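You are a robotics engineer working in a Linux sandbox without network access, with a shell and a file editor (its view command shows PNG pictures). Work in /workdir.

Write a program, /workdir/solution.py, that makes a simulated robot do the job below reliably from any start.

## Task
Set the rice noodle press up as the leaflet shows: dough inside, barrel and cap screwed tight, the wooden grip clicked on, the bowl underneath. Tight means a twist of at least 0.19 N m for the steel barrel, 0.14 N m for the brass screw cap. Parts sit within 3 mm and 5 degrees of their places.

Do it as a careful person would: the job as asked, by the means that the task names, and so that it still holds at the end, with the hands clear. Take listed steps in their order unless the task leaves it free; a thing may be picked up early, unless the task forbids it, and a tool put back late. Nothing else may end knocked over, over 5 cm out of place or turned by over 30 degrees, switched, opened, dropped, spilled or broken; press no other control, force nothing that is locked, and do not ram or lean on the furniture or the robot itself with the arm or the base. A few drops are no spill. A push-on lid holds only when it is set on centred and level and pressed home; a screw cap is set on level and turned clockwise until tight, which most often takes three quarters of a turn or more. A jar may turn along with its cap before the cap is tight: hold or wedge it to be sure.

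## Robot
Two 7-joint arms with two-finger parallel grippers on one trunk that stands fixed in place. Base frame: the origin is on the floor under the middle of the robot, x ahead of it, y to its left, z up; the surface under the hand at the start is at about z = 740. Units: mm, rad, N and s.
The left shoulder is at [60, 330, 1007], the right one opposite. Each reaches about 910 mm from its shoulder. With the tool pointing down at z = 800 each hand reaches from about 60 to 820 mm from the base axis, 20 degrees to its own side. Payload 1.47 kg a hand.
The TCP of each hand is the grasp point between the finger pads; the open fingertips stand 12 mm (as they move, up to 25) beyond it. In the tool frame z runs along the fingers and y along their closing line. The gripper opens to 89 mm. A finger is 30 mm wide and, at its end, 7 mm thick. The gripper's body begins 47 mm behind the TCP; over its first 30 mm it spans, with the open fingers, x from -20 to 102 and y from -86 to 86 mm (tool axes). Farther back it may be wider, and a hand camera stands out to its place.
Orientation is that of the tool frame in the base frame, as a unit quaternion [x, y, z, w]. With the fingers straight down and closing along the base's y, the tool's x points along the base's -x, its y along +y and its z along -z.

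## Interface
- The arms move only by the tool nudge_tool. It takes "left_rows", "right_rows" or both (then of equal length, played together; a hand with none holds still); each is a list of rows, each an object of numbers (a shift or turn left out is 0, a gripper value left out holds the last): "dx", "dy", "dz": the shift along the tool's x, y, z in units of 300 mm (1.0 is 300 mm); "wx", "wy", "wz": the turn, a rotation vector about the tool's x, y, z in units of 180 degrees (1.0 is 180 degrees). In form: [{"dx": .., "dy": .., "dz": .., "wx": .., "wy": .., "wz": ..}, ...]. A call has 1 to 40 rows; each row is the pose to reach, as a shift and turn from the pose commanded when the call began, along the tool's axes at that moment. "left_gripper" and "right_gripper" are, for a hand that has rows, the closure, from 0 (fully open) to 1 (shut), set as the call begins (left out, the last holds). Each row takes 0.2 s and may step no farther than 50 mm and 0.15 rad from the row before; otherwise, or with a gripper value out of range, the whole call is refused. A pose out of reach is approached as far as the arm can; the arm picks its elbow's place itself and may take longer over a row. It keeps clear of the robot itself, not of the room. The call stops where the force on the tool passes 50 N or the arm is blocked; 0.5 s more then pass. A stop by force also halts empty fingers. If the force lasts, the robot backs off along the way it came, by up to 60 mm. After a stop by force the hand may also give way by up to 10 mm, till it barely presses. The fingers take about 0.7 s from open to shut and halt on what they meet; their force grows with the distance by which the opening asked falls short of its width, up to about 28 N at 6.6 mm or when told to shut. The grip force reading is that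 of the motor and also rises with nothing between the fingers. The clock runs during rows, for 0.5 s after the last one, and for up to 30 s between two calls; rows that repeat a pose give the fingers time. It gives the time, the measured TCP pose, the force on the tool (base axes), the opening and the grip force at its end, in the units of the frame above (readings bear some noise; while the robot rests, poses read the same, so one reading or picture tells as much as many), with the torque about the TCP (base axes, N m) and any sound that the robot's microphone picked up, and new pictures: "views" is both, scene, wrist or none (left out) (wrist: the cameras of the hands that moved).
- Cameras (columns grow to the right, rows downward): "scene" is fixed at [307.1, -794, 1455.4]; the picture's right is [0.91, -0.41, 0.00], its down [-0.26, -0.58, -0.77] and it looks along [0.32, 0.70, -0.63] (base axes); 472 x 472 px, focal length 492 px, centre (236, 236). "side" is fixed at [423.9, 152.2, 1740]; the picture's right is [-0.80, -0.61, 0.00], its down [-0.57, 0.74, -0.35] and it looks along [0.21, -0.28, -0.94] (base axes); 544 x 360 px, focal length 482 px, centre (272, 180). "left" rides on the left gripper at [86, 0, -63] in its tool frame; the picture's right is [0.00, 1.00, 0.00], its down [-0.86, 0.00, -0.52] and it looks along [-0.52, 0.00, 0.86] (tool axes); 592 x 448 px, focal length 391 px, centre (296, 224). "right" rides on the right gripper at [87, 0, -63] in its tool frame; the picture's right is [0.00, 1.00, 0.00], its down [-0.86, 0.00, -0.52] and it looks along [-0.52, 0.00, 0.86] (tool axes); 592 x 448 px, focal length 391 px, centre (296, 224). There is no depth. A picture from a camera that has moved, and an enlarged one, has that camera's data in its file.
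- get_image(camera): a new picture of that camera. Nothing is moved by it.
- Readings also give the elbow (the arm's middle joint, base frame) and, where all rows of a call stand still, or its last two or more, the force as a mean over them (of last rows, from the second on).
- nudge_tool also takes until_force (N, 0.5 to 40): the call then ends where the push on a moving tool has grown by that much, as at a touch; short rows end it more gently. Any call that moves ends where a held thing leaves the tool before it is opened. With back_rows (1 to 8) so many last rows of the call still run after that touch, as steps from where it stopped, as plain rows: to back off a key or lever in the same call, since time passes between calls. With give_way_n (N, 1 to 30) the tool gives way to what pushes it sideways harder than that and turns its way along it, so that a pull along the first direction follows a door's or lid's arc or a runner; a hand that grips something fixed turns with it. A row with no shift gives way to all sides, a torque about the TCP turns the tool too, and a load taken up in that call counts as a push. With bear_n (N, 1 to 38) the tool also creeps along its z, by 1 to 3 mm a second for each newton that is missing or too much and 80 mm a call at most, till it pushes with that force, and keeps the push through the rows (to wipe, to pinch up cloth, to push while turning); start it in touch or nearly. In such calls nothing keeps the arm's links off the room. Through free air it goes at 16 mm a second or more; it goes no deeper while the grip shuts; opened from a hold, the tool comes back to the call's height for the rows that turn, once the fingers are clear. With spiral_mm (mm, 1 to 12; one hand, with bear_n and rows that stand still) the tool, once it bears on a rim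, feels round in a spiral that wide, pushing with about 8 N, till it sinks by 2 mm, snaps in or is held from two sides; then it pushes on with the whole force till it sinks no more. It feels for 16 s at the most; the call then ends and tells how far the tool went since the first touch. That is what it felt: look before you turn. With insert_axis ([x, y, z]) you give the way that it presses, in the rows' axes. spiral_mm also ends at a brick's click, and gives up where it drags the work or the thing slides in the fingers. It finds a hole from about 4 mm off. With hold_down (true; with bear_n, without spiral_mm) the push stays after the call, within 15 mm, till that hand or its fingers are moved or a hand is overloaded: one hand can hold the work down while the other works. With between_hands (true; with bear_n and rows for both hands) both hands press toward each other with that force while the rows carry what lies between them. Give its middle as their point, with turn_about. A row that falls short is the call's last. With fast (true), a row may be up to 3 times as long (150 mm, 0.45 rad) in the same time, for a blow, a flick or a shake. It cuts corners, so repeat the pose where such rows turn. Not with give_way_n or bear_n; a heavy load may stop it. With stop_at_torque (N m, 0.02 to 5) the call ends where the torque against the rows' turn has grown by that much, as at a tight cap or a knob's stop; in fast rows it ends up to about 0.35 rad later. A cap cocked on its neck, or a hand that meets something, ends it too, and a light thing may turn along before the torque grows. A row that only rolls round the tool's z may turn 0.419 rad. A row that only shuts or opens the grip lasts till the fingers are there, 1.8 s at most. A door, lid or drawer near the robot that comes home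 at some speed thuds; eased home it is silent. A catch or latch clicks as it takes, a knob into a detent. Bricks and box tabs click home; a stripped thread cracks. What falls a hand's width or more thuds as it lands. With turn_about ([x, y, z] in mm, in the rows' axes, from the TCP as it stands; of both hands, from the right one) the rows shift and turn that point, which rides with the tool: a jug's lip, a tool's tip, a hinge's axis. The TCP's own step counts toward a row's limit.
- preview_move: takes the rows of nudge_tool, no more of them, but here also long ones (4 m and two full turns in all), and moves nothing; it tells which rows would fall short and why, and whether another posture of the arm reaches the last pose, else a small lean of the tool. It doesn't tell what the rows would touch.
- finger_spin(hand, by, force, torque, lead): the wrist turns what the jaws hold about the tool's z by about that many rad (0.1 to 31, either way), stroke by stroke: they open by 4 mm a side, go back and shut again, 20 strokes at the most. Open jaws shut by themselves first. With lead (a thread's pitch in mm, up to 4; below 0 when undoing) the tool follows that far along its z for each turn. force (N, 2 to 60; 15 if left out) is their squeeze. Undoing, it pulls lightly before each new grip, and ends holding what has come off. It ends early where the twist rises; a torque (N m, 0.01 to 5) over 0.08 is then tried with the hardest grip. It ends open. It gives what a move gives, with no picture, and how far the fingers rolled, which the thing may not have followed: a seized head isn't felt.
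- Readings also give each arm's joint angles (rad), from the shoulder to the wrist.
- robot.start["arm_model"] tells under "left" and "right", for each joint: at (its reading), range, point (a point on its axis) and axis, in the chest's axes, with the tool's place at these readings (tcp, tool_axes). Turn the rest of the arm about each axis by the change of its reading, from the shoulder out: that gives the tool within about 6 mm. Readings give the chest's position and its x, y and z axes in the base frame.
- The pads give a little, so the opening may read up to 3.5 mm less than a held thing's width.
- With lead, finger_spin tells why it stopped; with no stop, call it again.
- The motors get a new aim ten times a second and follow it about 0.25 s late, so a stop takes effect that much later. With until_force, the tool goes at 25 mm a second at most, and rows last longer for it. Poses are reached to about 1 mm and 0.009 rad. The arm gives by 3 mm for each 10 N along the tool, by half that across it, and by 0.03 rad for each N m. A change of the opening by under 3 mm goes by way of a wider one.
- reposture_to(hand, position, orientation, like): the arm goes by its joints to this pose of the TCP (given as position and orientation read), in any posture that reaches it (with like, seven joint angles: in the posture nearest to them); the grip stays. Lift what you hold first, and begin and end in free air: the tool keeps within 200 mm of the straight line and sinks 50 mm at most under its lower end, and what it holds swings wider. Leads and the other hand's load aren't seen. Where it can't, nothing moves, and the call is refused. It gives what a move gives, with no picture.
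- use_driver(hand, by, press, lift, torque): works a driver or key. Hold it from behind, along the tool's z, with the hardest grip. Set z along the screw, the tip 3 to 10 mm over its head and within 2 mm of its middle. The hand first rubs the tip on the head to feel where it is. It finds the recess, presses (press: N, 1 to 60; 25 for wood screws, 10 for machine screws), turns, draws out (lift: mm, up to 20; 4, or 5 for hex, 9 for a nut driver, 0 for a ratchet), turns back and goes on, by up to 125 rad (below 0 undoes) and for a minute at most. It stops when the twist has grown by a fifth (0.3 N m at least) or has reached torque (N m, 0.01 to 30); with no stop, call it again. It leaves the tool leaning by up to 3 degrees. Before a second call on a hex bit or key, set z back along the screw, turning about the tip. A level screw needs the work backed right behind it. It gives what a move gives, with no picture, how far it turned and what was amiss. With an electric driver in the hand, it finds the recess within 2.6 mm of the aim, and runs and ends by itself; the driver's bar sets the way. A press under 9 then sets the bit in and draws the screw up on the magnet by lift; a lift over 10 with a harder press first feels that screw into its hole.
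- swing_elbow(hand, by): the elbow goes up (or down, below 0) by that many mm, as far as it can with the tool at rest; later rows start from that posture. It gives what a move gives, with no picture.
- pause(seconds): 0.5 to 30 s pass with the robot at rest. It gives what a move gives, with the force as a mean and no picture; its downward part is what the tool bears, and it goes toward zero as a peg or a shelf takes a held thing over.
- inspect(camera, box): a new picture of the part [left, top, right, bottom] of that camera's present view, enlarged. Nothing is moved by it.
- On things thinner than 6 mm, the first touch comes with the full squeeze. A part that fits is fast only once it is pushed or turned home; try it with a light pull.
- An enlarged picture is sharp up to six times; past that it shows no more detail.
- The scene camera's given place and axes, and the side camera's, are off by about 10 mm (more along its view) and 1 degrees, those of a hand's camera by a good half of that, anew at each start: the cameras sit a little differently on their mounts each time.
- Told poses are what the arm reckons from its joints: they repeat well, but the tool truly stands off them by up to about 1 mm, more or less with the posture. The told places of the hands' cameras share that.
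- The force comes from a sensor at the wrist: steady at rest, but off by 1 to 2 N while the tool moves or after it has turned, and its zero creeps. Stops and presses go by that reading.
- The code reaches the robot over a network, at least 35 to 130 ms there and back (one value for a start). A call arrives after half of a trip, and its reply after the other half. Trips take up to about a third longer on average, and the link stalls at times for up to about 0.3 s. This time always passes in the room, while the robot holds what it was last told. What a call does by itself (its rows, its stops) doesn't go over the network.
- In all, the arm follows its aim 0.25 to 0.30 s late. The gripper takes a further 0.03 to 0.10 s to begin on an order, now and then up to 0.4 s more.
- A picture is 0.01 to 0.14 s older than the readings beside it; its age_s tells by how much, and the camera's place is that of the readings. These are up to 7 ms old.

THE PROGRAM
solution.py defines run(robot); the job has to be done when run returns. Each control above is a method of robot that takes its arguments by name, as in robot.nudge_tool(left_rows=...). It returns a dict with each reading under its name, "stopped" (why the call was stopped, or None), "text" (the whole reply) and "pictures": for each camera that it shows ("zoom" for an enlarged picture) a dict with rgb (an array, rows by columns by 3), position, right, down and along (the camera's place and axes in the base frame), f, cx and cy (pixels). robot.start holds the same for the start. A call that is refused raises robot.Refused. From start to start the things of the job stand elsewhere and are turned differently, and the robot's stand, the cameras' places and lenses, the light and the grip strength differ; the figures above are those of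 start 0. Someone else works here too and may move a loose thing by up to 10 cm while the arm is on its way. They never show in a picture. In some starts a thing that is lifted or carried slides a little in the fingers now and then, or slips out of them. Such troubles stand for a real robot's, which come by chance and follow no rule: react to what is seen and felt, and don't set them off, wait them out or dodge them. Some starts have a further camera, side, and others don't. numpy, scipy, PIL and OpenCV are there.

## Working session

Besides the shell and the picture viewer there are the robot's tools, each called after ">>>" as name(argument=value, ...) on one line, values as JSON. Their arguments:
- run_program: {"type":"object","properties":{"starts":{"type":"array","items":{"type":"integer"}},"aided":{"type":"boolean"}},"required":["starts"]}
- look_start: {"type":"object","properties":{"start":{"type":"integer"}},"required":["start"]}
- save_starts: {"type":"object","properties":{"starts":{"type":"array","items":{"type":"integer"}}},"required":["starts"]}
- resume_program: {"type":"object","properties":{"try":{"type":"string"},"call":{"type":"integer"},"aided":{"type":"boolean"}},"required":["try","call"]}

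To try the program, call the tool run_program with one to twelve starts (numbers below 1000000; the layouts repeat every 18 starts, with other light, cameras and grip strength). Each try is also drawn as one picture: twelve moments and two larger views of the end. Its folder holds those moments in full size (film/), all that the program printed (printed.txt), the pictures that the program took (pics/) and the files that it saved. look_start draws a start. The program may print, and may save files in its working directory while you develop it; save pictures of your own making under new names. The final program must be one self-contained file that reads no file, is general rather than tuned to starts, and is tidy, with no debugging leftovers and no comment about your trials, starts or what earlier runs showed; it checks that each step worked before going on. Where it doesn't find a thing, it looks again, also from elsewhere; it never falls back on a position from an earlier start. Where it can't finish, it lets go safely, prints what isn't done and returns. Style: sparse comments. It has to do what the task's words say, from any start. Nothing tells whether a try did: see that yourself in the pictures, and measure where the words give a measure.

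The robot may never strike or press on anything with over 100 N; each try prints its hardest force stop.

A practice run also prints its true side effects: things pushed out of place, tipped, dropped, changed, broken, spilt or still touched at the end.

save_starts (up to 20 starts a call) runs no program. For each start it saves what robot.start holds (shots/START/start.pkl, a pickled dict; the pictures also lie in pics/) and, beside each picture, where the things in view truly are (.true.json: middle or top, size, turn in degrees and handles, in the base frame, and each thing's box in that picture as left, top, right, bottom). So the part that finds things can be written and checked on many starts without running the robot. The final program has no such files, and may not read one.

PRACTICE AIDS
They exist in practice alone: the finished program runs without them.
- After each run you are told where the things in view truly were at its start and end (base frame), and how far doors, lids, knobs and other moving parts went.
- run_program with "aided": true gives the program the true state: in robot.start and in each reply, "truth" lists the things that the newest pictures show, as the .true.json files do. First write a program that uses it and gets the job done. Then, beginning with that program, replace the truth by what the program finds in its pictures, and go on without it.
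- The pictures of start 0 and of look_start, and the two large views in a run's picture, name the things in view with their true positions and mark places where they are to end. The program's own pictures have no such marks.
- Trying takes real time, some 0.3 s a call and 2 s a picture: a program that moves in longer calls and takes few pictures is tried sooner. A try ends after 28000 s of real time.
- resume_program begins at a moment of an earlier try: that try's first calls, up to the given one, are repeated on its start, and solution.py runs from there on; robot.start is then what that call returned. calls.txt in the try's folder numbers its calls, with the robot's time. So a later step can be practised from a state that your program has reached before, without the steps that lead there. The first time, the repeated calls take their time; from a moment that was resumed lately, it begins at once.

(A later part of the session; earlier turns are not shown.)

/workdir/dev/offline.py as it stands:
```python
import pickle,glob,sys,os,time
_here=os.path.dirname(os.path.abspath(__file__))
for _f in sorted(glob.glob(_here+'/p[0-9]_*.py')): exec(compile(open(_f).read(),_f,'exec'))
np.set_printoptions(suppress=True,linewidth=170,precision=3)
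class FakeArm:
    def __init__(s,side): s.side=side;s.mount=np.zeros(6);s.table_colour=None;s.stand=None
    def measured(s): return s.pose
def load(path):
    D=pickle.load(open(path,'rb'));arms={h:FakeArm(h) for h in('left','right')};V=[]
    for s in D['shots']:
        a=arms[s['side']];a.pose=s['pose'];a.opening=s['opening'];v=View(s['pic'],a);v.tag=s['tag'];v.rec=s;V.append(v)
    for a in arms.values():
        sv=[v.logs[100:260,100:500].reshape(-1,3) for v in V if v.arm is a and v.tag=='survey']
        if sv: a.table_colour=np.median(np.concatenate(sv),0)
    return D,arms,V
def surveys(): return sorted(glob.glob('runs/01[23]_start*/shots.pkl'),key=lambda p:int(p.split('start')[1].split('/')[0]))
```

```bash
cd /workdir && cat dev/p6_job.py
```

```text
ORDER = ('disc', 'barrel', 'dough', 'plunger', 'cap', 'grip', 'bowl')
TABLE_AREA = (330, -600), (1000, 600)
SURE = 0.5
EASY_POSTURE = [-0.5, -0.8, 0.0, 2.3, 0.0, 1.3, 0.0]


class Job:
    def __init__(self, robot):
        self.robot = robot
        self.arms = [Arm(robot, side) for side in ('left', 'right')]
        self.room = Room()
        self.things = self.room.things
        self.fitted = []
        self.working = None

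    # Moving

    def travel(self, arm, p, R, opening=None, again=True):
        if self.working not in (None, arm):
            self.park(self.working)
        self.working = arm
        stopped = arm.through(self.room.route(arm, p, R, max(arm.opening, opening or 0)), width=opening, rest=1)
        if stopped not in (None, FELL_SHORT):
            raise Trouble(f'the {arm.side} arm was stopped on its way')
        if not arm.is_at(*arm.within_reach(p, R)):
            if not again:
                raise Trouble(f'the {arm.side} arm does not reach')
            self.park(arm)
            self.travel(arm, p, R, opening, again=False)

    def park(self, arm):
        """Takes the hand out of the way, and lets the arm back into an easy posture."""
        p, R = np.array([340, 480.0 * arm.sign, 1060]), attitude(0.45 * arm.sign, 0.2)
        arm.through(self.room.route(arm, p, R, arm.opening), rest=1)
        if arm.twisted():
            try:
                arm.note(self.robot.reposture_to(hand=arm.side, position=p.tolist(), like=EASY_POSTURE,
                                                 orientation=Rotation.from_matrix(R).as_quat().tolist()))
            except self.robot.Refused:
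                pass
            arm.p, arm.R = arm.measured()
        if self.working is arm:
            self.working = None

    def near_arm(self, point):
        return min(self.arms, key=lambda arm: norm(point - arm.shoulder))

    def look_down(self, arm, point, distance, roll=0.0, lean=CAMERA_PITCH):
        """A picture of the point from about that lean and roll of the tool."""
        blocks, options = self.room.blocks(), []
        for extra, more, farther in itertools.product(np.arange(0, 0.9, 0.1), (0, 0.5, -0.5, 1, -1), (0, 60)):
            R = attitude(arm.azimuth(point), lean + extra, roll + more)
            p = arm.aim(point, distance + farther, R)
            clear = np.maximum(*self.room.gaps(self.room.body(arm, p, R, OPEN, OPEN), blocks)).min()
            cost = max(arm.stretch(p, R) - 615, 0) + 10 * max(20 - clear, 0) + 2 * extra + 3 * abs(more) + farther / 30
            options.append((cost, len(options), p, R))
        self.travel(arm, *min(options)[2:], OPEN)
        return arm.look()

    # Finding

    def sweep(self, spots):
        views, R = [], attitude(0, CAMERA_PITCH)
        for arm in self.arms:
            for x, y in spots:
                self.travel(arm, arm.aim(np.array([x, y * arm.sign, TABLE]), 480, R), R, OPEN)
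                views.append(arm.look())
        return views

    def survey(self):
        for arm in self.arms:
            self.park(arm)
        views = self.sweep([(660, 340), (660, 110)])
        for arm in self.arms:
            middles = [v.logs[100:260, 100:500].reshape(-1, 3) for v in views if v.arm is arm]
            arm.table_colour = np.median(np.concatenate(middles), 0)
        spots = lattice(np.arange(400, 900, 5), np.arange(-500, 500, 5))
        place, score = find_stand(views, spots)
        if score < 1.5:
            views += self.sweep([(520, 220), (740, 220)])
            place, score = find_stand(views, spots)
        if score < 1.3:
            raise Trouble('the stand is not in sight')
        self.room.stand, self.room.leaflet = place, find_leaflet(views)
        collar = np.r_[place[:2], COLLAR_TOP]
        for arm in self.arms[::-1]:
            close = [self.look_down(arm, collar, 220, roll, lean=0) for roll in (-1.7, -0.6, 0.6, 1.7)]
            arm.stand, support = fit_stand(close + [v for v in views if v.arm is arm], place, (24, 12, 6, 3, 1.5), True)
            if support < 40:
                raise Trouble(f'the {arm.side} camera could not measure the stand')
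        self.room.stand, self.room.leaflet = self.near_arm(collar).stand, find_leaflet(views)
        for more in ([], [(520, 220), (760, 220)], [(620, 470), (760, 30)]):
            if set(ORDER) - set(self.things):
                views += self.sweep(more)
                for name in ('plate', 'bowl', 'cap', 'disc', 'grip', 'barrel', 'plunger', 'dough'):
                    if name not in self.things:
                        self.recognise(views, name, *TABLE_AREA)

    def recognise(self, views, name, low, high):
        """Finds the part in the pictures within those bounds and notes it; returns it, or None."""
        others = self.room.blocks([name, 'plate'])
        spots = [s for s in sightings(views, name, low, high)
                 if self.room.gaps(np.r_[s, 0][None], others)[0].min() > 4]
        found = [fit(views, Thing(name, s, UP), sliding(10), 4) for s in spots]
        if name == 'dough':
            found += [fit(views, Thing(name, s + 18 * UP - 22 * heading(a), heading(a)), sliding(10) + turns(0.4 * UP), 3)
                      for s in spots[:2] for a in np.arange(4) * math.pi / 4]
            free = sliding(6) + shifts(6 * UP) + turns([0.3, 0, 0], [0, 0.3, 0])
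            found = [self.at_rest(fit(views, t, free, 4)) for t in sorted(found, key=lambda t: -t.score)[:2]]
        best = max(found, key=lambda t: t.score, default=None)
        if best is None or best.score < SURE:
            return None
        self.things[name] = best
        return best

    def at_rest(self, thing):
        """Rounds a nearly upright or nearly lying pose to the one that the table allows."""
        plate = self.things.get('plate')
        level = plate.top if plate and norm((thing.middle - plate.foot)[:2]) < plate.shape.radius else TABLE
        if thing.lean < 0.09:
            return replace(thing, foot=np.r_[thing.middle[:2], level], axis=UP)
        if abs(thing.axis[2]) < 0.09:
            axis = unit(thing.axis * [1, 1, 0])
            middle = np.r_[thing.middle[:2], level + thing.shape.radius]
            return replace(thing, foot=middle - axis * thing.shape.height / 2, axis=axis)
        return thing

    def search(self, name, around=None):
        """Looks for a part afresh: near where it was, then all over the table."""
        self.things.pop(name, None)
        for _ in range(2):
            if around is not None:
                arm, point = self.near_arm(around), np.r_[around[:2], TABLE]
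                views = [self.look_down(arm, point, 300, roll, lean) for roll, lean in ((0.7, 0.3), (-0.7, 0.3), (0, CAMERA_PITCH))]
                if self.recognise(views, name, point - 160, point + 160):
                    return
            found = self.recognise(self.sweep([(540, 340), (740, 340), (740, 90), (540, 90)]), name, *TABLE_AREA)
            if not found:
                break
            around = self.things.pop(name).middle
        raise Trouble(f'the {name} is not in sight')

    # Handling

    def plan(self, thing, goals, tilts, tower=COLLAR_TOP):
        """The easiest arm, hold and yaw that take the thing to one of the goals, or None."""
        here = self.room.blocks([thing.name], tower)
        there = self.room.blocks([thing.name] + (self.fitted if goals[0].foot[2] > BRIDGE_TOP else []))
        plans = []
        for arm, hold in itertools.product(self.arms, holds(thing, tilts)):
            picking, yaw = self.room.best_yaw(arm, hold, thing, here)
            for rank, goal in enumerate(goals if picking < math.inf else []):
                cost = picking + 2 * self.room.best_yaw(arm, hold, goal, there)[0] + 0.3 * rank
                if cost < math.inf:
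                    plans.append((cost, len(plans), arm, hold, yaw, goal))
        return min(plans)[2:] if plans else None

    def pick(self, arm, hold, yaw):
        """Takes up a part; returns False, with the part found anew, if it is no longer where it was."""
        name = hold.name
        thing = self.things[name]
        if arm.twisted():
            self.park(arm)
        p, R = hold.pose(thing, yaw)
        rise = UP * (thing.top + 30 - (p + 20 * R[:, 2])[2])
        self.travel(arm, p + rise, R, hold.opening)
        seen = fit([arm.look(thing.middle, thing.shape.radius + 50)], thing, sliding(10))
        if seen.score < SURE or norm(seen.foot - thing.foot) > 7:
            self.search(name, thing.middle)
            return False
        p, R = hold.pose(seen, yaw)
        arm.line(p + rise, R)
        if arm.feel(p + 4 * UP, R, force=6, step=5):
            arm.line(p + rise, R)
            self.search(name, thing.middle)
            return False
        arm.settle(p, R)
        thing = fit([arm.look()], seen, sliding(3))
        if abs(arm.grip(0) - hold.width) > 5:
            arm.grip(hold.opening)
            arm.line(p + rise, R)
            self.search(name, thing.middle)
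            return False
        p, R = arm.measured()
        if name != 'bowl':
            thing.foot = thing.foot - R[:, 1] * ((thing.middle - p) @ R[:, 1])
        arm.hold = hold.as_seen(thing, p, R)
        return True

    def regauge(self, arm):
        """Sees how the part sits in the fingers now."""
        thing, (p, R) = arm.carried(), arm.measured()
        if abs(arm.opening - arm.hold.width) > 5:
            raise Trouble(f'the {thing.name} has left the fingers')
        seen = fit([arm.look()], thing, shifts(6 * R[:, 0], 6 * R[:, 2]) + turns(0.15 * R[:, 1]), stiffness=0.04)
        if seen.score > 0.3 and (norm(seen.foot - thing.foot) > 2 or angle(seen.axis, thing.axis) > 0.06):
            arm.hold = arm.hold.as_seen(seen, p, R)
        return arm.carried()

    def bring(self, arm, goal, blocks):
        """Carries the held part to just there; returns the yaw of the hold."""
        cost, yaw = self.room.best_yaw(arm, arm.hold, goal, blocks)
        if cost == math.inf:
            raise Trouble(f'the {goal.name} cannot be brought there as it is held')
        self.travel(arm, *arm.hold.pose(goal, yaw))
        return yaw

    def let_go(self, arm):
        thing = arm.carried()
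        self.things[thing.name] = thing
        arm.grip(arm.hold.opening)
        arm.hold = None

    def set_down(self, arm, goal):
        yaw = self.bring(arm, replace(goal, foot=goal.foot + 20 * UP), self.room.blocks([goal.name]))
        if goal.name != 'bowl':
            self.regauge(arm)
        p, R = arm.hold.pose(goal, yaw)
        arm.line(p + 15 * UP, R)
        arm.feel(p - 6 * UP, R, force=3)
        self.let_go(arm)
        thing = self.things[goal.name] = replace(goal, foot=np.r_[self.things[goal.name].foot[:2], TABLE])
        arm.line(arm.p + UP * (thing.top + 30 - (arm.p + 20 * arm.R[:, 2])[2]), step=15)
        seen = fit([arm.look()], thing, sliding(10))
        if seen.score < SURE:
            self.search(goal.name, thing.middle)
        else:
            self.things[goal.name] = seen

    def above_press(self, name, arm):
        return Thing(name, np.r_[arm.stand[:2], FITTINGS[name].entry + 16], UP)

    def shift_aside(self, name):
        """Stands the part upright at a place from which it can be taken to the press."""
        thing = self.things[name]
        spots = self.room.free_spots(thing, self.near_arm(np.r_[self.room.stand[:2], TABLE]))
        plan = spots and self.plan(thing, spots, WIDE_TILTS)
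        if not plan:
            raise Trouble(f'no hand can get at the {name}')
        if self.pick(*plan[:3]):
            self.set_down(plan[0], plan[3])

    def clear_the_way(self, name):
        """Fetches the part now if the growing press would put it out of reach."""
        goal = [self.above_press(name, self.arms[0])]
        for _ in range(3):
            thing = self.things.get(name)
            if not thing or thing.lean > 0.8 or self.plan(thing, goal, FINE_TILTS, FITTINGS[name].entry):
                return
            self.shift_aside(name)

    # The press

    def fit_part(self, name):
        if name not in self.things:
            self.search(name)
        if name == 'dough':
            self.search(name, self.things[name].middle)
        for _ in range(6):
            plan = self.plan(self.things[name], [self.above_press(name, self.arms[0])], FINE_TILTS)
            if not plan:
                self.shift_aside(name)
            elif self.pick(*plan[:3]):
                arm = plan[0]
                self.insert(arm)
                self.let_go(arm)
                self.fitted.append(name)
                self.things[name] = Thing(name, np.r_[arm.stand[:2], FITTINGS[name].seat], UP)
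                if FITTINGS[name].twist:
                    self.screw(name, arm)
                self.confirm(name)
                return
        raise Trouble(f'the {name} could not be picked up')

    def insert(self, arm):
        name = arm.hold.name
        fitting, goal = FITTINGS[name], self.above_press(name, arm)
        yaw = self.bring(arm, goal, self.room.blocks([name] + self.fitted))
        for attempt in range(3):
            self.regauge(arm)
            p, R = arm.hold.pose(goal, yaw)
            arm.settle(p, R)
            lowest_tip = (p + fingertip(fitting.width) * R[:, 2])[2] - 12 * abs(R[2, 0])
            drop = min(goal.foot[2] - fitting.seat + 3, lowest_tip - fitting.rim - 1)
            arm.feel(p - drop * UP, R)
            if arm.carried().foot[2] > max(fitting.seat, goal.foot[2] - drop) + 2.5:
                arm.play([(arm.p, arm.R)] * 2, bear_n=9, spiral_mm=4, insert_axis=(-UP @ arm.R).tolist())
            if name == 'grip':
                arm.feel(arm.p - 3 * UP, force=8, step=1)
            if self.regauge(arm).foot[2] < max(fitting.seat, goal.foot[2] - drop) + 2.5:
                return
            arm.line(p, R, step=8)
        raise Trouble(f'the {name} does not go on')

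    def screw(self, name, last):
        fitting, thing = FITTINGS[name], self.things[name]
        arm = min(self.arms, key=lambda a: norm(thing.foot - a.shoulder) - 10 * (a is last))
        thing = Thing(name, np.r_[arm.stand[:2], fitting.seat], UP)
        hold = next(holds(thing, [0.0]))
        p, R = hold.pose(thing, arm.azimuth(thing.foot))
        if arm is last:
            p, R = hold.pose(thing, arm.split(arm.R, 0)[3])
        else:
            self.travel(arm, p + UP * (max(t.top for t in self.things.values()) + 40 - p[2]), R, hold.opening)
            arm.feel(p + 3 * UP, R, force=6, step=5)
        arm.settle(p, R)
        reply = arm.note(self.robot.finger_spin(hand=arm.side, by=18, force=22, torque=fitting.twist, lead=PITCH))
        arm.p, arm.R = arm.measured()
        arm.grip(hold.opening)
        self.things[name] = replace(thing, foot=thing.foot - THREAD * UP)
        return reply

    def confirm(self, name):
        arm, thing = self.working, self.things[name]
        tips = (arm.p + 20 * arm.R[:, 2])[2]
        arm.line(arm.p + UP * (max(self.things[n].top for n in self.fitted) + 20 - tips), step=15)
        thing = replace(thing, foot=np.r_[arm.stand[:2], thing.foot[2]])
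        seen = fit([arm.look(thing.at(thing.shape.height), 70)], thing, shifts(8 * UP))
        return seen

    def place_bowl(self, name):
        if 'bowl' not in self.things:
            self.search('bowl')
        stand = self.room.stand
        lane = Thing('bowl', from_stand(stand, np.array([-130, 0, TABLE])), UP)
        for _ in range(6):
            off = turn_z(-stand[2]) @ (self.things['bowl'].foot - lane.foot)
            if abs(off[1]) < 12 and -40 < off[0] < 135:
                return self.slide_bowl()
            plan = self.plan(self.things['bowl'], [lane], WIDE_TILTS[:7])
            if not plan:
                self.shift_aside('bowl')
            elif self.pick(*plan[:3]):
                self.set_down(plan[0], lane)
        raise Trouble('the bowl could not be brought to the stand')

    def slide_bowl(self):
        """Pushes the bowl under the bridge between two fingertips, in ever shorter strokes."""
        arm = self.near_arm(np.r_[self.room.stand[:2], TABLE])
        target, R = np.r_[arm.stand[:2], TABLE], attitude(arm.stand[2], 0.8)
        ahead = heading(arm.stand[2])

        def pushing(centre):
            return centre - 39 * ahead + 32 * UP - fingertip(56) * R[:, 2] - 15 * R[:, 0]

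        bowl = self.things['bowl']
        self.travel(arm, pushing(bowl.foot - 30 * ahead) + 60 * UP, R, 56)
        arm.line(pushing(bowl.foot - 30 * ahead), step=12)
        lag = 0 * ahead
        for short in (60, 12, 3, 0, 0):
            aim = target - short * ahead
            arm.line(pushing(aim + lag - 4 * ahead), step=5, until_force=12)
            arm.settle(pushing(aim + lag), R)
            arm.line(pushing(aim - 30 * ahead), step=10)
            bowl = self.things['bowl'] = fit([arm.look()], replace(bowl, foot=aim), sliding(8))
            if norm(bowl.foot - target) < 1.2:
                break
            if short < 60:
                lag = lag + np.clip(aim - bowl.foot, -3, 3)
        arm.line(pushing(target - 110 * ahead), step=15)
        bowl = self.things['bowl'] = fit([arm.look()], bowl, sliding(4))
        self.fitted.append('bowl')

    def persist(self, step, name):
        """Tries a step a few times, getting the part back in order after each mishap."""
        for tries_left in range(3, -1, -1):
            try:
                return step(name)
            except Trouble:
                if not tries_left:
                    raise
                self.recover()

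    def recover(self):
        arm = self.working
        if arm and arm.hold:
            thing = arm.carried()
            arm.grip(0)
            if abs(arm.opening - arm.hold.width) < 5:
                self.set_down(arm, self.room.free_spots(thing, arm)[0])
            else:
                arm.hold = None
                self.search(thing.name, thing.middle)


def run(robot):
    job = Job(robot)
    try:
        job.survey()
        for name in ORDER[2:-1]:
            job.persist(job.clear_the_way, name)
        for name in ORDER[:-1]:
            job.persist(job.fit_part, name)
        job.persist(job.place_bowl, 'bowl')
    except Trouble as trouble:
        print('Not done:', trouble)
    if job.working:
        job.park(job.working)
```

```bash
cd /workdir && cat dev/debug.py dev/collect.py dev/rv.py dev/show.py; ls runs
```

```text
# ---- development only ----
import pickle, time as _time, traceback as _tb
_LOG=open('log.txt','w'); _REC=dict(views=[],fits=[],calls=[]); _ST=dict(n=0,t=0,truth={},depth=0)
np.set_printoptions(suppress=True,linewidth=170,precision=2)
def _log(*a): print('%4d %6.1f'%(_ST['n'],_ST['t']),'  '*_ST['depth'],*a,file=_LOG,flush=True)
def _short(n): return {'bowl':'bowl','dough':'dough'}.get(n.split()[-1],n.split()[-1])
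class _Robot:
    def __init__(s,r): s.r=r;s.start=r.start;s.Refused=r.Refused;s.seen(r.start)
    def seen(s,rep):
        for t in rep.get('truth') or []:
            k=_short(t['name']);_ST['truth'][k]=dict(t,n=_ST['n'])
    def __getattr__(s,name):
        f=getattr(s.r,name)
        def call(**k):
            try: rep=f(**k)
            except s.Refused as e: _log('REFUSED',name,e);raise
            _ST['n']+=1;_ST['t']=rep.get('t',_ST['t']);s.seen(rep)
            _REC['calls'].append((_ST['n'],name,{a:b for a,b in k.items() if 'rows' not in a},rep.get('text','')))
            if name=='finger_spin': _log('spin',[l for l in rep['text'].split('\n') if any(w in l for w in('stop','rolled','strokes','heard'))])
            elif name=='reposture_to': _log('reposture',rep[k['hand']+'_joint angles'],rep.get('stopped'))
            elif 'spiral_mm' in k: _log('spiral',[l for l in rep['text'].split('\n') if not l.startswith(('left_','right_','chest','t:','truth')) and 'allow' not in l])
            elif name=='nudge_tool' and (rep.get('stopped') or rep.get('heard')):
                h='left' if 'left_rows' in k else 'right'
                _log('stop:',(rep.get('stopped') or '').replace('the force on the tool changed by as much as was asked','touch').split(';')[0].replace('stopped in ',''),rep.get('heard') or '',rep[h+'_position'],rep[h+'_ft_force'],rep[h+'_opening'])
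            return rep
        return call
_vinit=View.__init__
def _vi(s,pic,arm):
    _vinit(s,pic,arm);s.id=len(_REC['views'])
    _REC['views'].append(dict(n=_ST['n'],side=arm.side,pic={k:v for k,v in pic.items() if k!='rgb'},tool=s.tool,opening=s.opening,q=arm.read('joint angles'),
        truth={k:t for k,t in _ST['truth'].items() if t['n']==_ST['n']},obj=s))
View.__init__=_vi
_fit=fit
def fit(views,thing,twists,*a,**k):
    out=_fit(views,thing,twists,*a,**k);who=_tb.extract_stack(limit=3);who=who[-2].name if who[-2].name[0]!='<' else who[-3].name
    t=_REC['views'][views[-1].id]['truth'].get(thing.name)
    _REC['fits'].append(dict(who=who,views=[v.id for v in views],name=thing.name,start=(thing.foot,thing.axis),twists=np.array(twists),a=a,k=k,out=(out.foot,out.axis,out.score),truth=t,n=_ST['n']))
    if who!='recognise':
        _log('fit',who,thing.name,'s=%.2f'%out.score,'foot',out.foot.round(1),'d',(out.foot-thing.foot).round(1),'da %.3f lean %.1f'%(angle(out.axis,thing.axis),out.lean*57.3),
             ('| err %s prior %s tilt %s'%((out.middle-t['centre']).round(1),(thing.middle-t['centre']).round(1),t['tilt'])) if t else '')
    return out
def _fmt(x):
    if isinstance(x,Arm): return x.side[0].upper()
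    if isinstance(x,Hold): return 'hold(%s %.2f)'%(x.name,math.asin(max(-1,min(1,x.R[2,0]))))
    if isinstance(x,Thing): return '%s%s^%.0f s%.2f'%(x.name,x.foot.round(1),x.lean*57.3,x.score)
    if isinstance(x,(list,tuple)): return '['+','.join(_fmt(y) for y in x[:4])+']'
    if isinstance(x,np.ndarray): return str(x.round(1)) if x.ndim==1 else 'R'
    if isinstance(x,float): return '%.2f'%x
    if isinstance(x,(View,dict)): return '.'
    return str(x)
def _wrap(name):
    f=getattr(Job,name)
    def g(s,*a,**k):
        _log('>',name,*map(_fmt,a));_ST['depth']+=1
        try: r=f(s,*a,**k)
        except Trouble as e: _ST['depth']-=1;_log('!',name,e);raise
        _ST['depth']-=1
        if r is not None: _log('<',name,_fmt(r))
        if name=='survey':
            for x in s.arms: _log(x.side,x.stand,x.mount)
        return r
    setattr(Job,name,g)
for _n in [n for n in vars(Job) if n[0]!='_' and callable(getattr(Job,n)) and n not in('travel','near_arm','at_rest','above_press','look_down','persist','bring','sweep','regauge')]: _wrap(_n)
_run=run
def run(robot):
    try: _run(_Robot(robot))
    except Exception: _log(_tb.format_exc());print(_tb.format_exc()[-400:])
    for r in _REC['views']:
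        a=r.pop('obj').arm;r.update(mount=a.mount,table=a.table_colour,stand=a.stand)
    pickle.dump(_REC,open('rec.pkl','wb'));print('t',round(_ST['t']),'calls',_ST['n'])
def _regauge(self,arm):
    thing,(p,R)=arm.carried(),arm.measured()
    if abs(arm.opening-arm.hold.width)>5: raise Trouble(f'the {thing.name} has left the fingers')
    v=arm.look()
    def regauge(): return fit([v],thing,shifts(6*R[:,0],6*R[:,2])+turns(0.15*R[:,1]),stiffness=0.04)
    regauge();t=_REC['views'][v.id]['truth'].get(thing.name)
    if t and norm(thing.middle-t['centre'])>2.6:
        _log('SLID',(np.array(t['centre'])-thing.middle).round(1),t['tilt']);d=np.array(t['centre'])-thing.middle
        arm.hold=arm.hold.as_seen(replace(thing,foot=thing.foot+d-R[:,1]*(d@R[:,1])),p,R)
    return arm.carried()
Job.regauge=_regauge
"""offline access to a run's record"""
exec(open('/workdir/dev/offline.py').read().replace('__file__',"'/workdir/dev/offline.py'"))
from PIL import Image
class Run:
        s.path=path;s.rec=pickle.load(open(path+'/rec.pkl','rb'));s.cache={};s.fits=s.rec['fits']
        s.files=sorted(f for f in glob.glob(path+'/pics/*.png') if not os.path.basename(f).startswith('000'))
    def view(s,i):
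        if i not in s.cache:
            r=s.rec['views'][i];a=FakeArm(r['side']);a.pose=r['tool'];a.opening=r['opening'];a.mount=r['mount'];a.table_colour=r['table'];a.stand=r['stand']
            s.cache[i]=View(dict(r['pic'],rgb=np.array(Image.open(s.files[i]).convert('RGB'))),a);s.cache[i].truth=r['truth']
        return s.cache[i]
    def start(s,f): return Thing(f['name'],*f['start'])
    def out(s,f): return Thing(f['name'],*f['out'])
def overlay(v,things,crop=None,size=400,text=''):
    t=things[0];c=v.project(t.middle);half=crop or v.scale(t.middle)*(max(t.shape.radius,t.shape.height/2.4)+16)
    k=size/2/half;M=np.array([[k,0,size/2-k*c[0]],[0,k,size/2-k*c[1]]])
    im=cv2.warpAffine((255*(v.rgb/255)**.7).astype(np.uint8),M,(size,size),flags=cv2.INTER_CUBIC)
    for t,col in zip(things,((0,255,0),(255,0,255),(0,200,255))):
        P=t.shape.contour((v.eye-t.foot)@t.frame)[0]@t.frame.T+t.foot;P=P[v.sees(P)]
        for u in (v.project(P)-c)*k+size/2: cv2.circle(im,(int(u[0]*16),int(u[1]*16)),16,col,-1,cv2.LINE_AA,4)
    cv2.putText(im,text,(3,14),0,.45,(255,255,0),1,cv2.LINE_AA);return im
def sheet(ims,cols=4,name='view/a.png'):
    ims=list(ims)
    while len(ims)%cols: ims.append(ims[0]*0)
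    cv2.imwrite(name,np.vstack([np.hstack(ims[i:i+cols]) for i in range(0,len(ims),cols)])[...,::-1])
exec(open('/workdir/dev/rv.py').read())
# usage: show.py run [who,..|all] [name,..|all] [from n] [to n]
A=sys.argv[1:]+['all','all','0','9999'][len(sys.argv)-2:]
ims=[]
for path in sorted(glob.glob('runs/'+A[0])):
  r=Run(path)
  for f in r.fits:
    if (f['who']!='recognise' if A[1]=='all' else f['who'] in A[1].split(',')) and (A[2]=='all' or f['name'] in A[2].split(',')) and int(A[3])<=f['n']<=int(A[4]):
        ims.append(overlay(r.view(f['views'][-1]),[r.out(f),r.start(f)],size=int(os.environ.get('S',380)),text='%s %d %s %.2f'%(path.split('_')[1][5:],f['n'],f['who'],f['out'][2])))
sheet(ims[:int(os.environ.get('N',25))],int(os.environ.get('C',5)))
002_start0
003_start0
004_start0
005_start0
006_start0
007_start0
008_start0
009_start0
010_start0
011_start0
012_start0
012_start1
012_start2
012_start3
012_start4
012_start5
012_start6
012_start7
012_start8
013_start10
013_start11
013_start12
013_start13
013_start14
013_start15
013_start16
013_start17
013_start9
014_start0
015_start0
016_start0
016_start1
016_start2
016_start3
016_start4
016_start5
017_start10
017_start11
017_start2
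017_start5
017_start6
017_start7
017_start8
017_start9
```

View /workdir/start0/pics/000_scene.png

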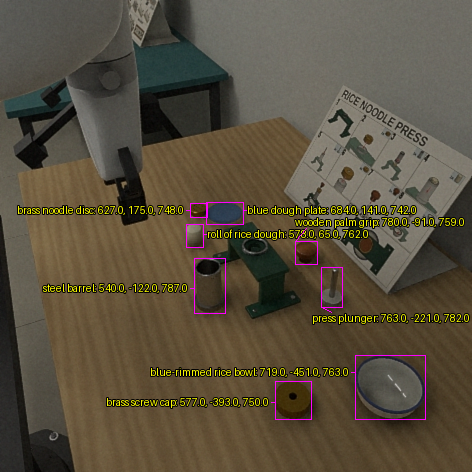

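```bash
cd /workdir && cat runs/017_start7/log.txt | cut -c1-230; ls runs/017_start7; cat dev/offline.py
```

```text
   0    0.0  > survey
   0    0.0    > park L
   2    9.1    > park R
   8   22.6    > park L
  21   50.4    > park R
  31   72.7    > recognise [.,.,.,.] plate [330,-600] [1000,600]
  31   72.7    < recognise plate[730. 110. 740.]^0 s1.00
  31   72.7    > recognise [.,.,.,.] bowl [330,-600] [1000,600]
  31   72.7    < recognise bowl[ 706.6 -466.6  740. ]^0 s0.92
  31   72.7    > recognise [.,.,.,.] cap [330,-600] [1000,600]
  31   72.7    < recognise cap[ 687.4 -280.6  740. ]^0 s1.00
  31   72.7    > recognise [.,.,.,.] disc [330,-600] [1000,600]
  31   72.7    < recognise disc[589.4 111.4 740. ]^0 s1.00
  31   72.7    > recognise [.,.,.,.] grip [330,-600] [1000,600]
  31   72.7    < recognise grip[762.6 -85.2 740. ]^0 s1.00
  31   72.7    > recognise [.,.,.,.] barrel [330,-600] [1000,600]
  31   72.7    < recognise barrel[542.  209.4 740. ]^0 s0.84
  31   72.7    > recognise [.,.,.,.] plunger [330,-600] [1000,600]
  31   72.7    < recognise plunger[552. -68. 740.]^0 s0.82
  31   72.7    > recognise [.,.,.,.] dough [330,-600] [1000,600]
  31   72.7    < recognise dough[ 438.6 -101.7  740. ]^0 s0.75
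  31   72.7  left [ 650.18 -100.24   -0.  ] [-1.68 -3.31 11.49  0.01  0.01 -0.01]
  31   72.7  right [649.21 -98.97   0.  ] [ 1.92  3.59  0.23  0.   -0.   -0.  ]
  31   72.7  > clear_the_way dough
  31   72.7    > plan dough[ 438.6 -101.7  740. ]^0 s0.75 [dough[ 650.2 -100.2  937. ]^0 s0.00] [0.00,0.08,0.16,0.24] 921.00
  31   72.7    < plan [R,hold(dough 0.08),0.52,dough[ 650.2 -100.2  937. ]^0 s0.00]
  31   72.7  > clear_the_way plunger
  31   72.7    > plan plunger[552. -68. 740.]^0 s0.82 [plunger[ 650.2 -100.2  937. ]^0 s0.00] [0.00,0.08,0.16,0.24] 921.00
  31   72.7    < plan [R,hold(plunger 0.08),0.52,plunger[ 650.2 -100.2  937. ]^0 s0.00]
  31   72.7  > clear_the_way cap
  31   72.7    > plan cap[ 687.4 -280.6  740. ]^0 s1.00 [cap[ 650.2 -100.2  987. ]^0 s0.00] [0.00,0.08,0.16,0.24] 971.00
  31   72.7    < plan [R,hold(cap 0.08),0.00,cap[ 650.2 -100.2  987. ]^0 s0.00]
  31   72.7  > clear_the_way grip
  31   72.7    > plan grip[762.6 -85.2 740. ]^0 s1.00 [grip[ 650.2 -100.2  987. ]^0 s0.00] [0.00,0.08,0.16,0.24] 971.00
  31   72.7    < plan [R,hold(grip 0.40),1.05,grip[ 650.2 -100.2  987. ]^0 s0.00]
  31   72.7  > fit_part disc
  31   72.7    > plan disc[589.4 111.4 740. ]^0 s1.00 [disc[ 650.2 -100.2  849. ]^0 s0.00] [0.00,0.08,0.16,0.24]
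  31   72.7    < plan [R,hold(disc 0.08),0.87,disc[ 650.2 -100.2  849. ]^0 s0.00]
  31   72.7    > pick R hold(disc 0.08) 0.87
  31   72.7      > park L
  36   90.1      fit pick disc s=0.91 foot [588.1 112.  740. ] d [-1.2  0.6  0. ] da 0.000 lean 0.0 | err [-1.9  0.   0. ] prior [-0.6 -0.6  0. ] tilt 0
  40   93.9      fit pick disc s=0.77 foot [587.9 111.8 740. ] d [-0.2 -0.2  0. ] da 0.000 lean 0.0 | err [-2.1 -0.2  0. ] prior [-1.9  0.   0. ] tilt 0
  41   95.7    < pick True
  41   95.7    > insert R
  43   98.9      fit regauge disc s=0.72 foot [649.3 -99.7 849.7] d [0.4 0.2 0.8] da 0.031 lean 1.9 | err [-0.5  0.4  0.7] prior [-1.1  0.2 -0.1] tilt 1
  47  104.5      stop: row 10 (right hand): touch  [647.7, -98.8, 860.9] [-0.3, -0.2, -1.4] 41.6
  48  104.5      fit regauge disc s=0.74 foot [648.4 -98.4 831. ] d [-0.4 -0.2 -0.5] da 0.062 lean 3.9 | err [-1.  -0.3 -0. ] prior [-1.1 -0.3  0.5] tilt 0
  48  104.5    > let_go R
  49  105.6    > confirm disc
  51  107.0      fit confirm disc s=0.76 foot [649.2 -99.  826.5] d [0.  0.  1.5] da 0.000 lean 0.0 | err [-0.8  2.   1.5] prior [-0.8  2.   0. ] tilt 0
  51  107.0    < confirm disc[649.2 -99.  826.5]^0 s0.76
  51  107.0  > fit_part barrel
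  51  107.0    > plan barrel[542.  209.4 740. ]^0 s0.84 [barrel[ 650.2 -100.2  857. ]^0 s0.00] [0.00,0.08,0.16,0.24]
  51  107.0    < plan [R,hold(barrel 0.24),0.87,barrel[ 650.2 -100.2  857. ]^0 s0.00]
  51  107.0    > pick R hold(barrel 0.24) 0.87
  53  110.6      fit pick barrel s=0.73 foot [540.4 210.3 740. ] d [-1.6  0.9  0. ] da 0.000 lean 0.0 | err [-0.6  0.3  0.5] prior [ 1.  -0.6  0.5] tilt 0
  57  115.3      fit pick barrel s=0.67 foot [540.2 210.3 740. ] d [-0.2  0.   0. ] da 0.000 lean 0.0 | err [-0.8  0.3  0.5] prior [-0.6  0.3  0.5] tilt 0
  58  117.0    < pick True
  58  117.0    > insert R
  60  120.8      fit regauge barrel s=0.56 foot [650.9 -99.3 858.7] d [1.8 0.7 2. ] da 0.016 lean 0.9 | err [1.2 0.6 2.2] prior [0.  0.2 0.2] tilt 0
  64  127.2      stop: row 14 (right hand): touch  [644.6, -101.5, 915.5] [0.3, -0.2, -2.1] 49.2
  65  127.2      fit regauge barrel s=0.63 foot [651.7 -99.  833.2] d [1.9 0.7 1.8] da 0.016 lean 0.9 | err [1.  0.9 1.7] prior [-0.2  0.5 -0.1] tilt 0
  65  127.2    > let_go R
  66  128.3    > screw barrel R
  68  189.2      spin ['fingers rolled: 12.985', 'strokes: 7', 'stopped: the twist at the wrist rose to the torque asked for']
  69  190.2    < screw .
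  69  190.2    > confirm barrel
  71  191.9      fit confirm barrel s=0.56 foot [649.2 -99.  826. ] d [0. 0. 0.] da 0.000 lean 0.0 | err [-0.8  1.   0.5] prior [-0.8  1.   0.5] tilt 0
  71  191.9    < confirm barrel[649.2 -99.  826. ]^0 s0.56
  71  191.9  > fit_part dough
  71  191.9    > search dough [ 438.6 -101.7  762.5]
  77  201.6      > recognise [.,.,.] dough [ 278.6 -261.7  580. ] [598.6  58.3 900. ]
  77  201.6      < recognise dough[ 439.6 -101.4  740. ]^0 s0.89
  77  201.6    > plan dough[ 439.6 -101.4  740. ]^0 s0.89 [dough[ 650.2 -100.2  937. ]^0 s0.00] [0.00,0.08,0.16,0.24]
  77  201.6    < plan [R,hold(dough 0.08),0.52,dough[ 650.2 -100.2  937. ]^0 s0.00]
  77  201.6    > pick R hold(dough 0.08) 0.52
  79  205.4      fit pick dough s=0.73 foot [ 439.3 -101.4  740. ] d [-0.3  0.   0. ] da 0.000 lean 0.0 | err [-1.7  0.6  0.5] prior [-1.4  0.6  0.5] tilt 0
  83  209.4      fit pick dough s=0.69 foot [ 439.3 -101.   740. ] d [0.  0.4 0. ] da 0.000 lean 0.0 | err [-1.7  1.   0.5] prior [-1.7  0.6  0.5] tilt 0
  84  210.6    < pick True
  84  210.6    > insert R
  86  214.2      fit regauge dough s=0.70 foot [650.4 -98.2 937.4] d [ 1.2  0.4 -0.5] da 0.075 lean 4.4 | err [-1.3  0.2 -0.1] prior [-0.9  0.4  0.4] tilt 0
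  90  221.2      fit regauge dough s=0.56 foot [ 643.9 -101.1  892.5] d [-5.7 -2.1 -1.6] da 0.131 lean 7.4 | err [-3.4 -1.1 -2.2] prior [-0.5  0.  -0.4] tilt 0
  90  221.2    > let_go R
  91  222.4    > confirm dough
  93  223.3      fit confirm dough s=0.07 foot [649.2 -99.  845.5] d [0.  0.  4.5] da 0.000 lean 0.0 | err [2.2 1.  5. ] prior [2.2 1.  0.5] tilt 0
  93  223.3    < confirm dough[649.2 -99.  845.5]^0 s0.07
  93  223.3  > fit_part plunger
  93  223.3    > plan plunger[552. -68. 740.]^0 s0.82 [plunger[ 650.2 -100.2  937. ]^0 s0.00] [0.00,0.08,0.16,0.24]
  93  223.3    < plan [R,hold(plunger 0.08),0.52,plunger[ 650.2 -100.2  937. ]^0 s0.00]
  93  223.3    > pick R hold(plunger 0.08) 0.52
  95  226.4      fit pick plunger s=0.74 foot [551.7 -67.2 740. ] d [-0.3  0.8  0. ] da 0.000 lean 0.0 | err [-1.3  0.8  0.5] prior [-1.   0.   0.5] tilt 0
  99  231.2      fit pick plunger s=0.64 foot [551.4 -67.3 740. ] d [-0.3 -0.1  0. ] da 0.000 lean 0.0 | err [-1.6  0.7  0.5] prior [-1.3  0.8  0.5] tilt 0
 100  232.4    < pick True
 100  232.4    > insert R
 102  235.6      fit regauge plunger s=0.44 foot [651.1 -98.6 939.1] d [1.2 0.4 2.7] da 0.012 lean 0.6 | err [0.5 0.5 2.6] prior [-1.1 -0.1 -0.1] tilt 0
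 104  243.1      stop: row 28 (right hand): touch  [647.6, -99.6, 960.8] [-0.1, 0.3, 0.4] 12.0
 105  243.1      fit regauge plunger s=0.27 foot [652.  -98.  888.3] d [2.7 1.  2.3] da 0.009 lean 0.7 | err [1.5 0.8 2.8] prior [-0.7 -0.   0.5] tilt 0
 105  243.1    > let_go R
 106  244.2    > confirm plunger
 108  245.9      fit confirm plunger s=0.35 foot [649.2 -99.  885.5] d [ 0.   0.  -0.5] da 0.000 lean 0.0 | err [-0.8  0.   0. ] prior [-0.8  0.   0.5] tilt 0
 108  245.9    < confirm plunger[649.2 -99.  885.5]^0 s0.35
 108  245.9  > fit_part cap
 108  245.9    > plan cap[ 687.4 -280.6  740. ]^0 s1.00 [cap[ 650.2 -100.2  987. ]^0 s0.00] [0.00,0.08,0.16,0.24]
 108  245.9    < plan [R,hold(cap 0.08),0.00,cap[ 650.2 -100.2  987. ]^0 s0.00]
 108  245.9    > pick R hold(cap 0.08) 0.00
 110  249.8      fit pick cap s=0.68 foot [ 686.8 -280.   740. ] d [-0.6  0.6  0. ] da 0.000 lean 0.0 | err [-1.2  1.   0. ] prior [-0.6  0.4  0. ] tilt 0
 114  253.9      fit pick cap s=0.93 foot [ 686.9 -280.2  740. ] d [ 0.2 -0.2  0. ] da 0.000 lean 0.0 | err [-1.1  0.8  0. ] prior [-1.2  1.   0. ] tilt 0
 115  255.5    < pick True
 115  255.5    > insert R
 117  259.3      fit regauge cap s=0.78 foot [649.1 -98.5 985. ] d [-0.9 -0.4 -1.6] da 0.012 lean 1.0 | err [-2.7 -0.4 -2. ] prior [-1.9 -0.1 -0.4] tilt 0
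 120  269.6      stop: row 38 (right hand): touch  [647.0, -100.4, 940.2] [-0.2, -0.5, -0.2] 58.0
 121  269.6      fit regauge cap s=0.52 foot [ 647.7 -100.3  913.5] d [-1.1 -0.4 -1.6] da 0.025 lean 1.7 | err [-2.  -0.2 -1.5] prior [-1.2  0.1  0.1] tilt 0
 121  269.6    > let_go R
 122  270.6    > screw cap R
 124  328.3      spin ['fingers rolled: 12.444', 'strokes: 7', 'stopped: the twist at the wrist rose to the torque asked for']
 125  329.1    < screw .
 125  329.1    > confirm cap
 127  331.2      fit confirm cap s=0.47 foot [649.2 -99.  909.2] d [0.  0.  0.2] da 0.000 lean 0.0 | err [-0.8  1.   0.2] prior [-0.8  1.   0. ] tilt 0
 127  331.2    < confirm cap[649.2 -99.  909.2]^0 s0.47
 127  331.2  > fit_part grip
 127  331.2    > plan grip[762.6 -85.2 740. ]^0 s1.00 [grip[ 650.2 -100.2  987. ]^0 s0.00] [0.00,0.08,0.16,0.24]
 127  331.2    < plan [R,hold(grip 0.40),1.05,grip[ 650.2 -100.2  987. ]^0 s0.00]
 127  331.2    > pick R hold(grip 0.40) 1.05
 129  335.6      fit pick grip s=1.00 foot [762.  -84.9 740. ] d [-0.6  0.3  0. ] da 0.000 lean 0.0 | err [-1.   0.1  0. ] prior [-0.4 -0.2  0. ] tilt 0
 135  341.9      fit pick grip s=0.86 foot [762.  -85.5 740. ] d [ 0.  -0.6  0. ] da 0.000 lean 0.0 | err [-1.  -0.5  0. ] prior [-1.   0.1  0. ] tilt 0
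 136  343.4    < pick True
 136  343.4    > insert R
 138  347.6      fit regauge grip s=0.78 foot [647.7 -98.3 985.5] d [-0.1 -0.   1.8] da 0.059 lean 3.2 | err [-0.4  0.1  1.4] prior [-1.3 -0.2 -0.4] tilt 1
 142  354.6      stop: row 16 (right hand): touch snap [641.4, -101.5, 1000.1] [-0.2, 0.0, -0.2] 47.2
 144  355.7      fit regauge grip s=0.77 foot [648.8 -98.5 958.4] d [-0.4 -0.1 -0.8] da 0.041 lean 2.4 | err [-2.9 -0.8 -0.7] prior [-1.8 -0.4  0.1] tilt 0
 144  355.7    > let_go R
 145  356.8    > confirm grip
 147  358.4      fit confirm grip s=0.83 foot [649.2 -99.  960.5] d [0.  0.  1.5] da 0.000 lean 0.0 | err [-0.8  0.   1.5] prior [-0.8  0.   0. ] tilt 0
 147  358.4    < confirm grip[649.2 -99.  960.5]^0 s0.83
 147  358.4  > place_bowl bowl
 147  358.4    > plan bowl[ 706.6 -466.6  740. ]^0 s0.92 [bowl[519.2 -99.3 740. ]^0 s0.00] [-0.30,0.00,0.12,0.18]
 147  358.4    < plan [R,hold(bowl -0.00),1.40,bowl[519.2 -99.3 740. ]^0 s0.00]
 147  358.4    > pick R hold(bowl -0.00) 1.40
 149  362.6      fit pick bowl s=0.86 foot [ 706.  -466.3  740. ] d [-0.6  0.3  0. ] da 0.000 lean 0.0 | err [-1.  -0.3  0.5] prior [-0.4 -0.6  0.5] tilt 0
 154  368.6      fit pick bowl s=0.52 foot [ 703.  -465.5  740. ] d [-3.   0.8  0. ] da 0.000 lean 0.0 | err [-4.   0.5  0.5] prior [-1.  -0.3  0.5] tilt 0
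 155  370.2    < pick True
 155  370.2    > set_down R bowl[519.2 -99.3 740. ]^0 s0.00
 158  379.4      stop: row 8 (right hand): touch  [496.9, -54.0, 800.6] [0.3, -0.4, -0.5] 6.0
 158  379.4      > let_go R
 161  382.3      fit set_down bowl s=0.90 foot [521.6 -95.7 740. ] d [2.7 3.9 0. ] da 0.000 lean 0.0 | err [-0.4 -0.7  0.5] prior [-3.  -4.6  0.5] tilt 0
 161  382.3    > slide_bowl
 167  395.8      fit slide_bowl bowl s=0.60 foot [590.2 -97.1 740. ] d [1. 2. 0.] da 0.000 lean 0.0 | err [0.2 0.9 0.5] prior [-0.8 -1.1  0.5] tilt 0
 171  402.7      fit slide_bowl bowl s=0.57 foot [638.2 -98.  740. ] d [1. 1. 0.] da 0.000 lean 0.0 | err [0.2 1.  0.5] prior [-0.8  0.   0.5] tilt 0
 176  409.1      fit slide_bowl bowl s=0.64 foot [646.5 -99.  740. ] d [0.2 0.  0. ] da 0.000 lean 0.0 | err [0.5 1.  0.5] prior [0.2 1.  0.5] tilt 0
 181  415.1      fit slide_bowl bowl s=0.66 foot [649.2 -99.  740. ] d [0. 0. 0.] da 0.000 lean 0.0 | err [0.2 1.  0.5] prior [0.2 1.  0.5] tilt 0
 183  417.8      fit slide_bowl bowl s=0.00 foot [649.2 -99.  740. ] d [0. 0. 0.] da 0.000 lean 0.0 | err [0.2 1.  0.5] prior [0.2 1.  0.5] tilt 0
 183  417.8  > park R
calls.txt
film
film.png
log.txt
pics
printed.txt
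rec.pkl
solution.py
import pickle,glob,sys,os,time
_here=os.path.dirname(os.path.abspath(__file__))
for _f in sorted(glob.glob(_here+'/p[0-9]_*.py')): exec(compile(open(_f).read(),_f,'exec'))
np.set_printoptions(suppress=True,linewidth=170,precision=3)
class FakeArm:
    def __init__(s,side): s.side=side;s.mount=np.zeros(6);s.table_colour=None;s.stand=None
    def measured(s): return s.pose
def load(path):
    D=pickle.load(open(path,'rb'));arms={h:FakeArm(h) for h in('left','right')};V=[]
    for s in D['shots']:
        a=arms[s['side']];a.pose=s['pose'];a.opening=s['opening'];v=View(s['pic'],a);v.tag=s['tag'];v.rec=s;V.append(v)
    for a in arms.values():
        sv=[v.logs[100:260,100:500].reshape(-1,3) for v in V if v.arm is a and v.tag=='survey']
        if sv: a.table_colour=np.median(np.concatenate(sv),0)
    return D,arms,V
def surveys(): return sorted(glob.glob('runs/01[23]_start*/shots.pkl'),key=lambda p:int(p.split('start')[1].split('/')[0]))
```

>>> run_program(starts=[6,12,13,14,15,16,17], aided=true)

```text
start 6: the program ran to its end; ended at 518 s after 214 calls; force stops 0; side effects: none; picture: runs/018_start6/film.png
truly, at the start (base frame, mm): brass noodle disc middle [808.0, 72.0, 748.0], turned -68.0 degrees; roll of rice dough middle [639.0, 233.0, 762.0], turned 4.0 degrees; press plunger middle [503.0, -162.0, 782.0], turned -19.0 degrees; blue-rimmed rice bowl middle [752.0, -369.0, 763.0], turned 59.0 degrees; steel barrel middle [494.0, -52.0, 787.0], turned -77.0 degrees; brass screw cap middle [716.0, -224.0, 750.0], turned -110.0 degrees; wooden palm grip middle [724.0, -122.0, 759.0], turned -86.0 degrees
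truly, at the end (base frame, mm): brass noodle disc middle [651.0, 50.0, 833.0], turned -87.0 degrees; roll of rice dough middle [652.0, 49.0, 863.0], turned -17.0 degrees; press plunger middle [650.0, 50.0, 928.0], turned 1.0 degrees; blue-rimmed rice bowl middle [648.0, 51.0, 763.0], turned 101.0 degrees; steel barrel middle [650.0, 50.0, 873.0], turned -67.0 degrees; brass screw cap middle [650.0, 50.0, 919.0], turned -90.0 degrees; wooden palm grip middle [650.0, 50.0, 978.0], turned -76.0 degrees
t 518 calls 214

start 12: the simulator could not run this start; take another

start 13: the program ran to its end; ended at 502 s after 210 calls; force stops 0; side effects: none; picture: runs/018_start13/film.png
truly, at the start (base frame, mm): brass noodle disc middle [723.0, 359.0, 748.0], turned -168.0 degrees; roll of rice dough middle [793.0, 59.0, 762.0], turned 42.0 degrees; press plunger middle [616.0, 145.0, 782.0], turned 61.0 degrees; blue-rimmed rice bowl middle [676.0, -371.0, 763.0], turned 90.0 degrees; steel barrel middle [599.0, 350.0, 787.0], turned 129.0 degrees; brass screw cap middle [516.0, -13.0, 750.0], turned -87.0 degrees; wooden palm grip middle [651.0, -233.0, 759.0], turned 179.0 degrees
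truly, at the end (base frame, mm): brass noodle disc middle [651.0, 0.0, 833.0], turned 161.0 degrees; roll of rice dough middle [650.0, -3.0, 863.0], turned 17.0 degrees; press plunger middle [651.0, 1.0, 928.0], turned 51.0 degrees; blue-rimmed rice bowl middle [650.0, 0.0, 763.0], turned 126.0 degrees; steel barrel middle [650.0, 0.0, 873.0], turned 99.0 degrees; brass screw cap middle [650.0, 0.0, 919.0], turned -77.0 degrees; wooden palm grip middle [651.0, 1.0, 978.0], turned -161.0 degrees
t 502 calls 210

start 14: the simulator could not run this start; take another

start 15: the simulator could not run this start; take another

start 16: the program ran to its end; ended at 505 s after 198 calls; force stops 0; side effects: none; picture: runs/018_start16/film.png
truly, at the start (base frame, mm): brass noodle disc middle [596.0, 183.0, 748.0], turned 1.0 degrees; roll of rice dough middle [495.0, 301.0, 762.0], turned 168.0 degrees; press plunger middle [746.0, 55.0, 782.0], turned -158.0 degrees; blue-rimmed rice bowl middle [783.0, -119.0, 763.0], turned 0.0 degrees; steel barrel middle [528.0, 72.0, 787.0], turned 11.0 degrees; brass screw cap middle [567.0, -265.0, 750.0], turned 88.0 degrees; wooden palm grip middle [511.0, -97.0, 759.0], turned -168.0 degrees; blue dough plate middle [730.0, 210.0, 742.0], turned -90.0 degrees
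truly, at the end (base frame, mm): brass noodle disc middle [649.0, 1.0, 833.0], turned -8.0 degrees; roll of rice dough middle [652.0, 2.0, 863.0], turned 135.0 degrees; press plunger middle [650.0, 1.0, 928.0], turned -158.0 degrees; blue-rimmed rice bowl middle [649.0, -1.0, 763.0], turned 22.0 degrees; steel barrel middle [650.0, 0.0, 873.0], turned 1.0 degrees; brass screw cap middle [650.0, 0.0, 919.0], turned 108.0 degrees; wooden palm grip middle [650.0, 1.0, 978.0], turned -168.0 degrees
t 505 calls 198

start 17: the program ran to its end; ended at 506 s after 197 calls; force stops 0; side effects: none; picture: runs/018_start17/film.png
truly, at the start (base frame, mm): brass noodle disc middle [764.0, 51.0, 748.0], turned 170.0 degrees; roll of rice dough middle [619.0, 247.0, 762.0], turned 117.0 degrees; press plunger middle [439.0, -216.0, 782.0], turned 42.0 degrees; blue-rimmed rice bowl middle [732.0, -356.0, 763.0], turned -153.0 degrees; steel barrel middle [494.0, 135.0, 787.0], turned -148.0 degrees; brass screw cap middle [727.0, -186.0, 750.0], turned -157.0 degrees; wooden palm grip middle [610.0, 146.0, 759.0], turned -15.0 degrees; blue dough plate middle [730.0, 210.0, 742.0], turned -90.0 degrees
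truly, at the end (base frame, mm): brass noodle disc middle [650.0, 0.0, 833.0], turned 162.0 degrees; roll of rice dough middle [650.0, 1.0, 863.0], turned 88.0 degrees; press plunger middle [651.0, 0.0, 928.0], turned 52.0 degrees; blue-rimmed rice bowl middle [649.0, 0.0, 763.0], turned -126.0 degrees; steel barrel middle [650.0, 0.0, 873.0], turned -168.0 degrees; brass screw cap middle [650.0, 0.0, 919.0], turned -137.0 degrees; wooden palm grip middle [651.0, 0.0, 978.0], turned 15.0 degrees
t 506 calls 197
```

```bash
cd /workdir; ls runs | tail -12; ls runs/018_start12 runs/018_start14 runs/018_start15 2>&1 | head -30; free -m; for s in 6 13 16 17; do echo == $s; grep -E "!|SLID|thud|left the tool|spiral|search|shift_aside|reposture|REFUSED" runs/018_start$s/log.txt | cut -c1-220; done
```

```text
017_start5
017_start6
017_start7
017_start8
017_start9
018_start12
018_start13
018_start14
018_start15
018_start16
018_start17
018_start6
runs/018_start12:
log.txt
pics
printed.txt
solution.py

runs/018_start14:
log.txt
pics
printed.txt
solution.py

runs/018_start15:
log.txt
pics
printed.txt
solution.py
               total        used        free      shared  buff/cache   available
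Mem:            3984         285        3789          13          67        3699
Swap:              0           0           0
== 6
  33   85.9      > search disc [808.6  73.2 748. ]
  49  109.7      stop: row 10 (left hand): the held thing left the tool  [674.7, 52.3, 880.5] [0.4, 0.4, -0.5] 0.0
  49  109.7    ! insert the left arm was stopped on its way
  49  109.7  ! fit_part the left arm was stopped on its way
  50  110.5    > search disc [677.8  51.  859.3]
  92  225.8    > search dough [638.6 233.1 762.5]
== 13
  68  199.6    > search dough [792.1  60.  762.5]
  82  219.2      stop: row 8 (left hand): the held thing left the tool  [757.9, 54.3, 931.3] [-0.8, -0.7, -2.4] 0.0
  82  219.2    ! insert the left arm was stopped on its way
  82  219.2  ! fit_part the left arm was stopped on its way
  83  220.0    > search dough [767.   50.8 903.3]
  89  228.2    > search dough [791.7  52.1 762.5]
== 16
  70  196.8    > search dough [494.4 299.9 762.5]
  80  217.5      > search dough [494.7 300.2 762.5]
== 17
  71  203.6    > search dough [618.5 247.1 762.5]
```

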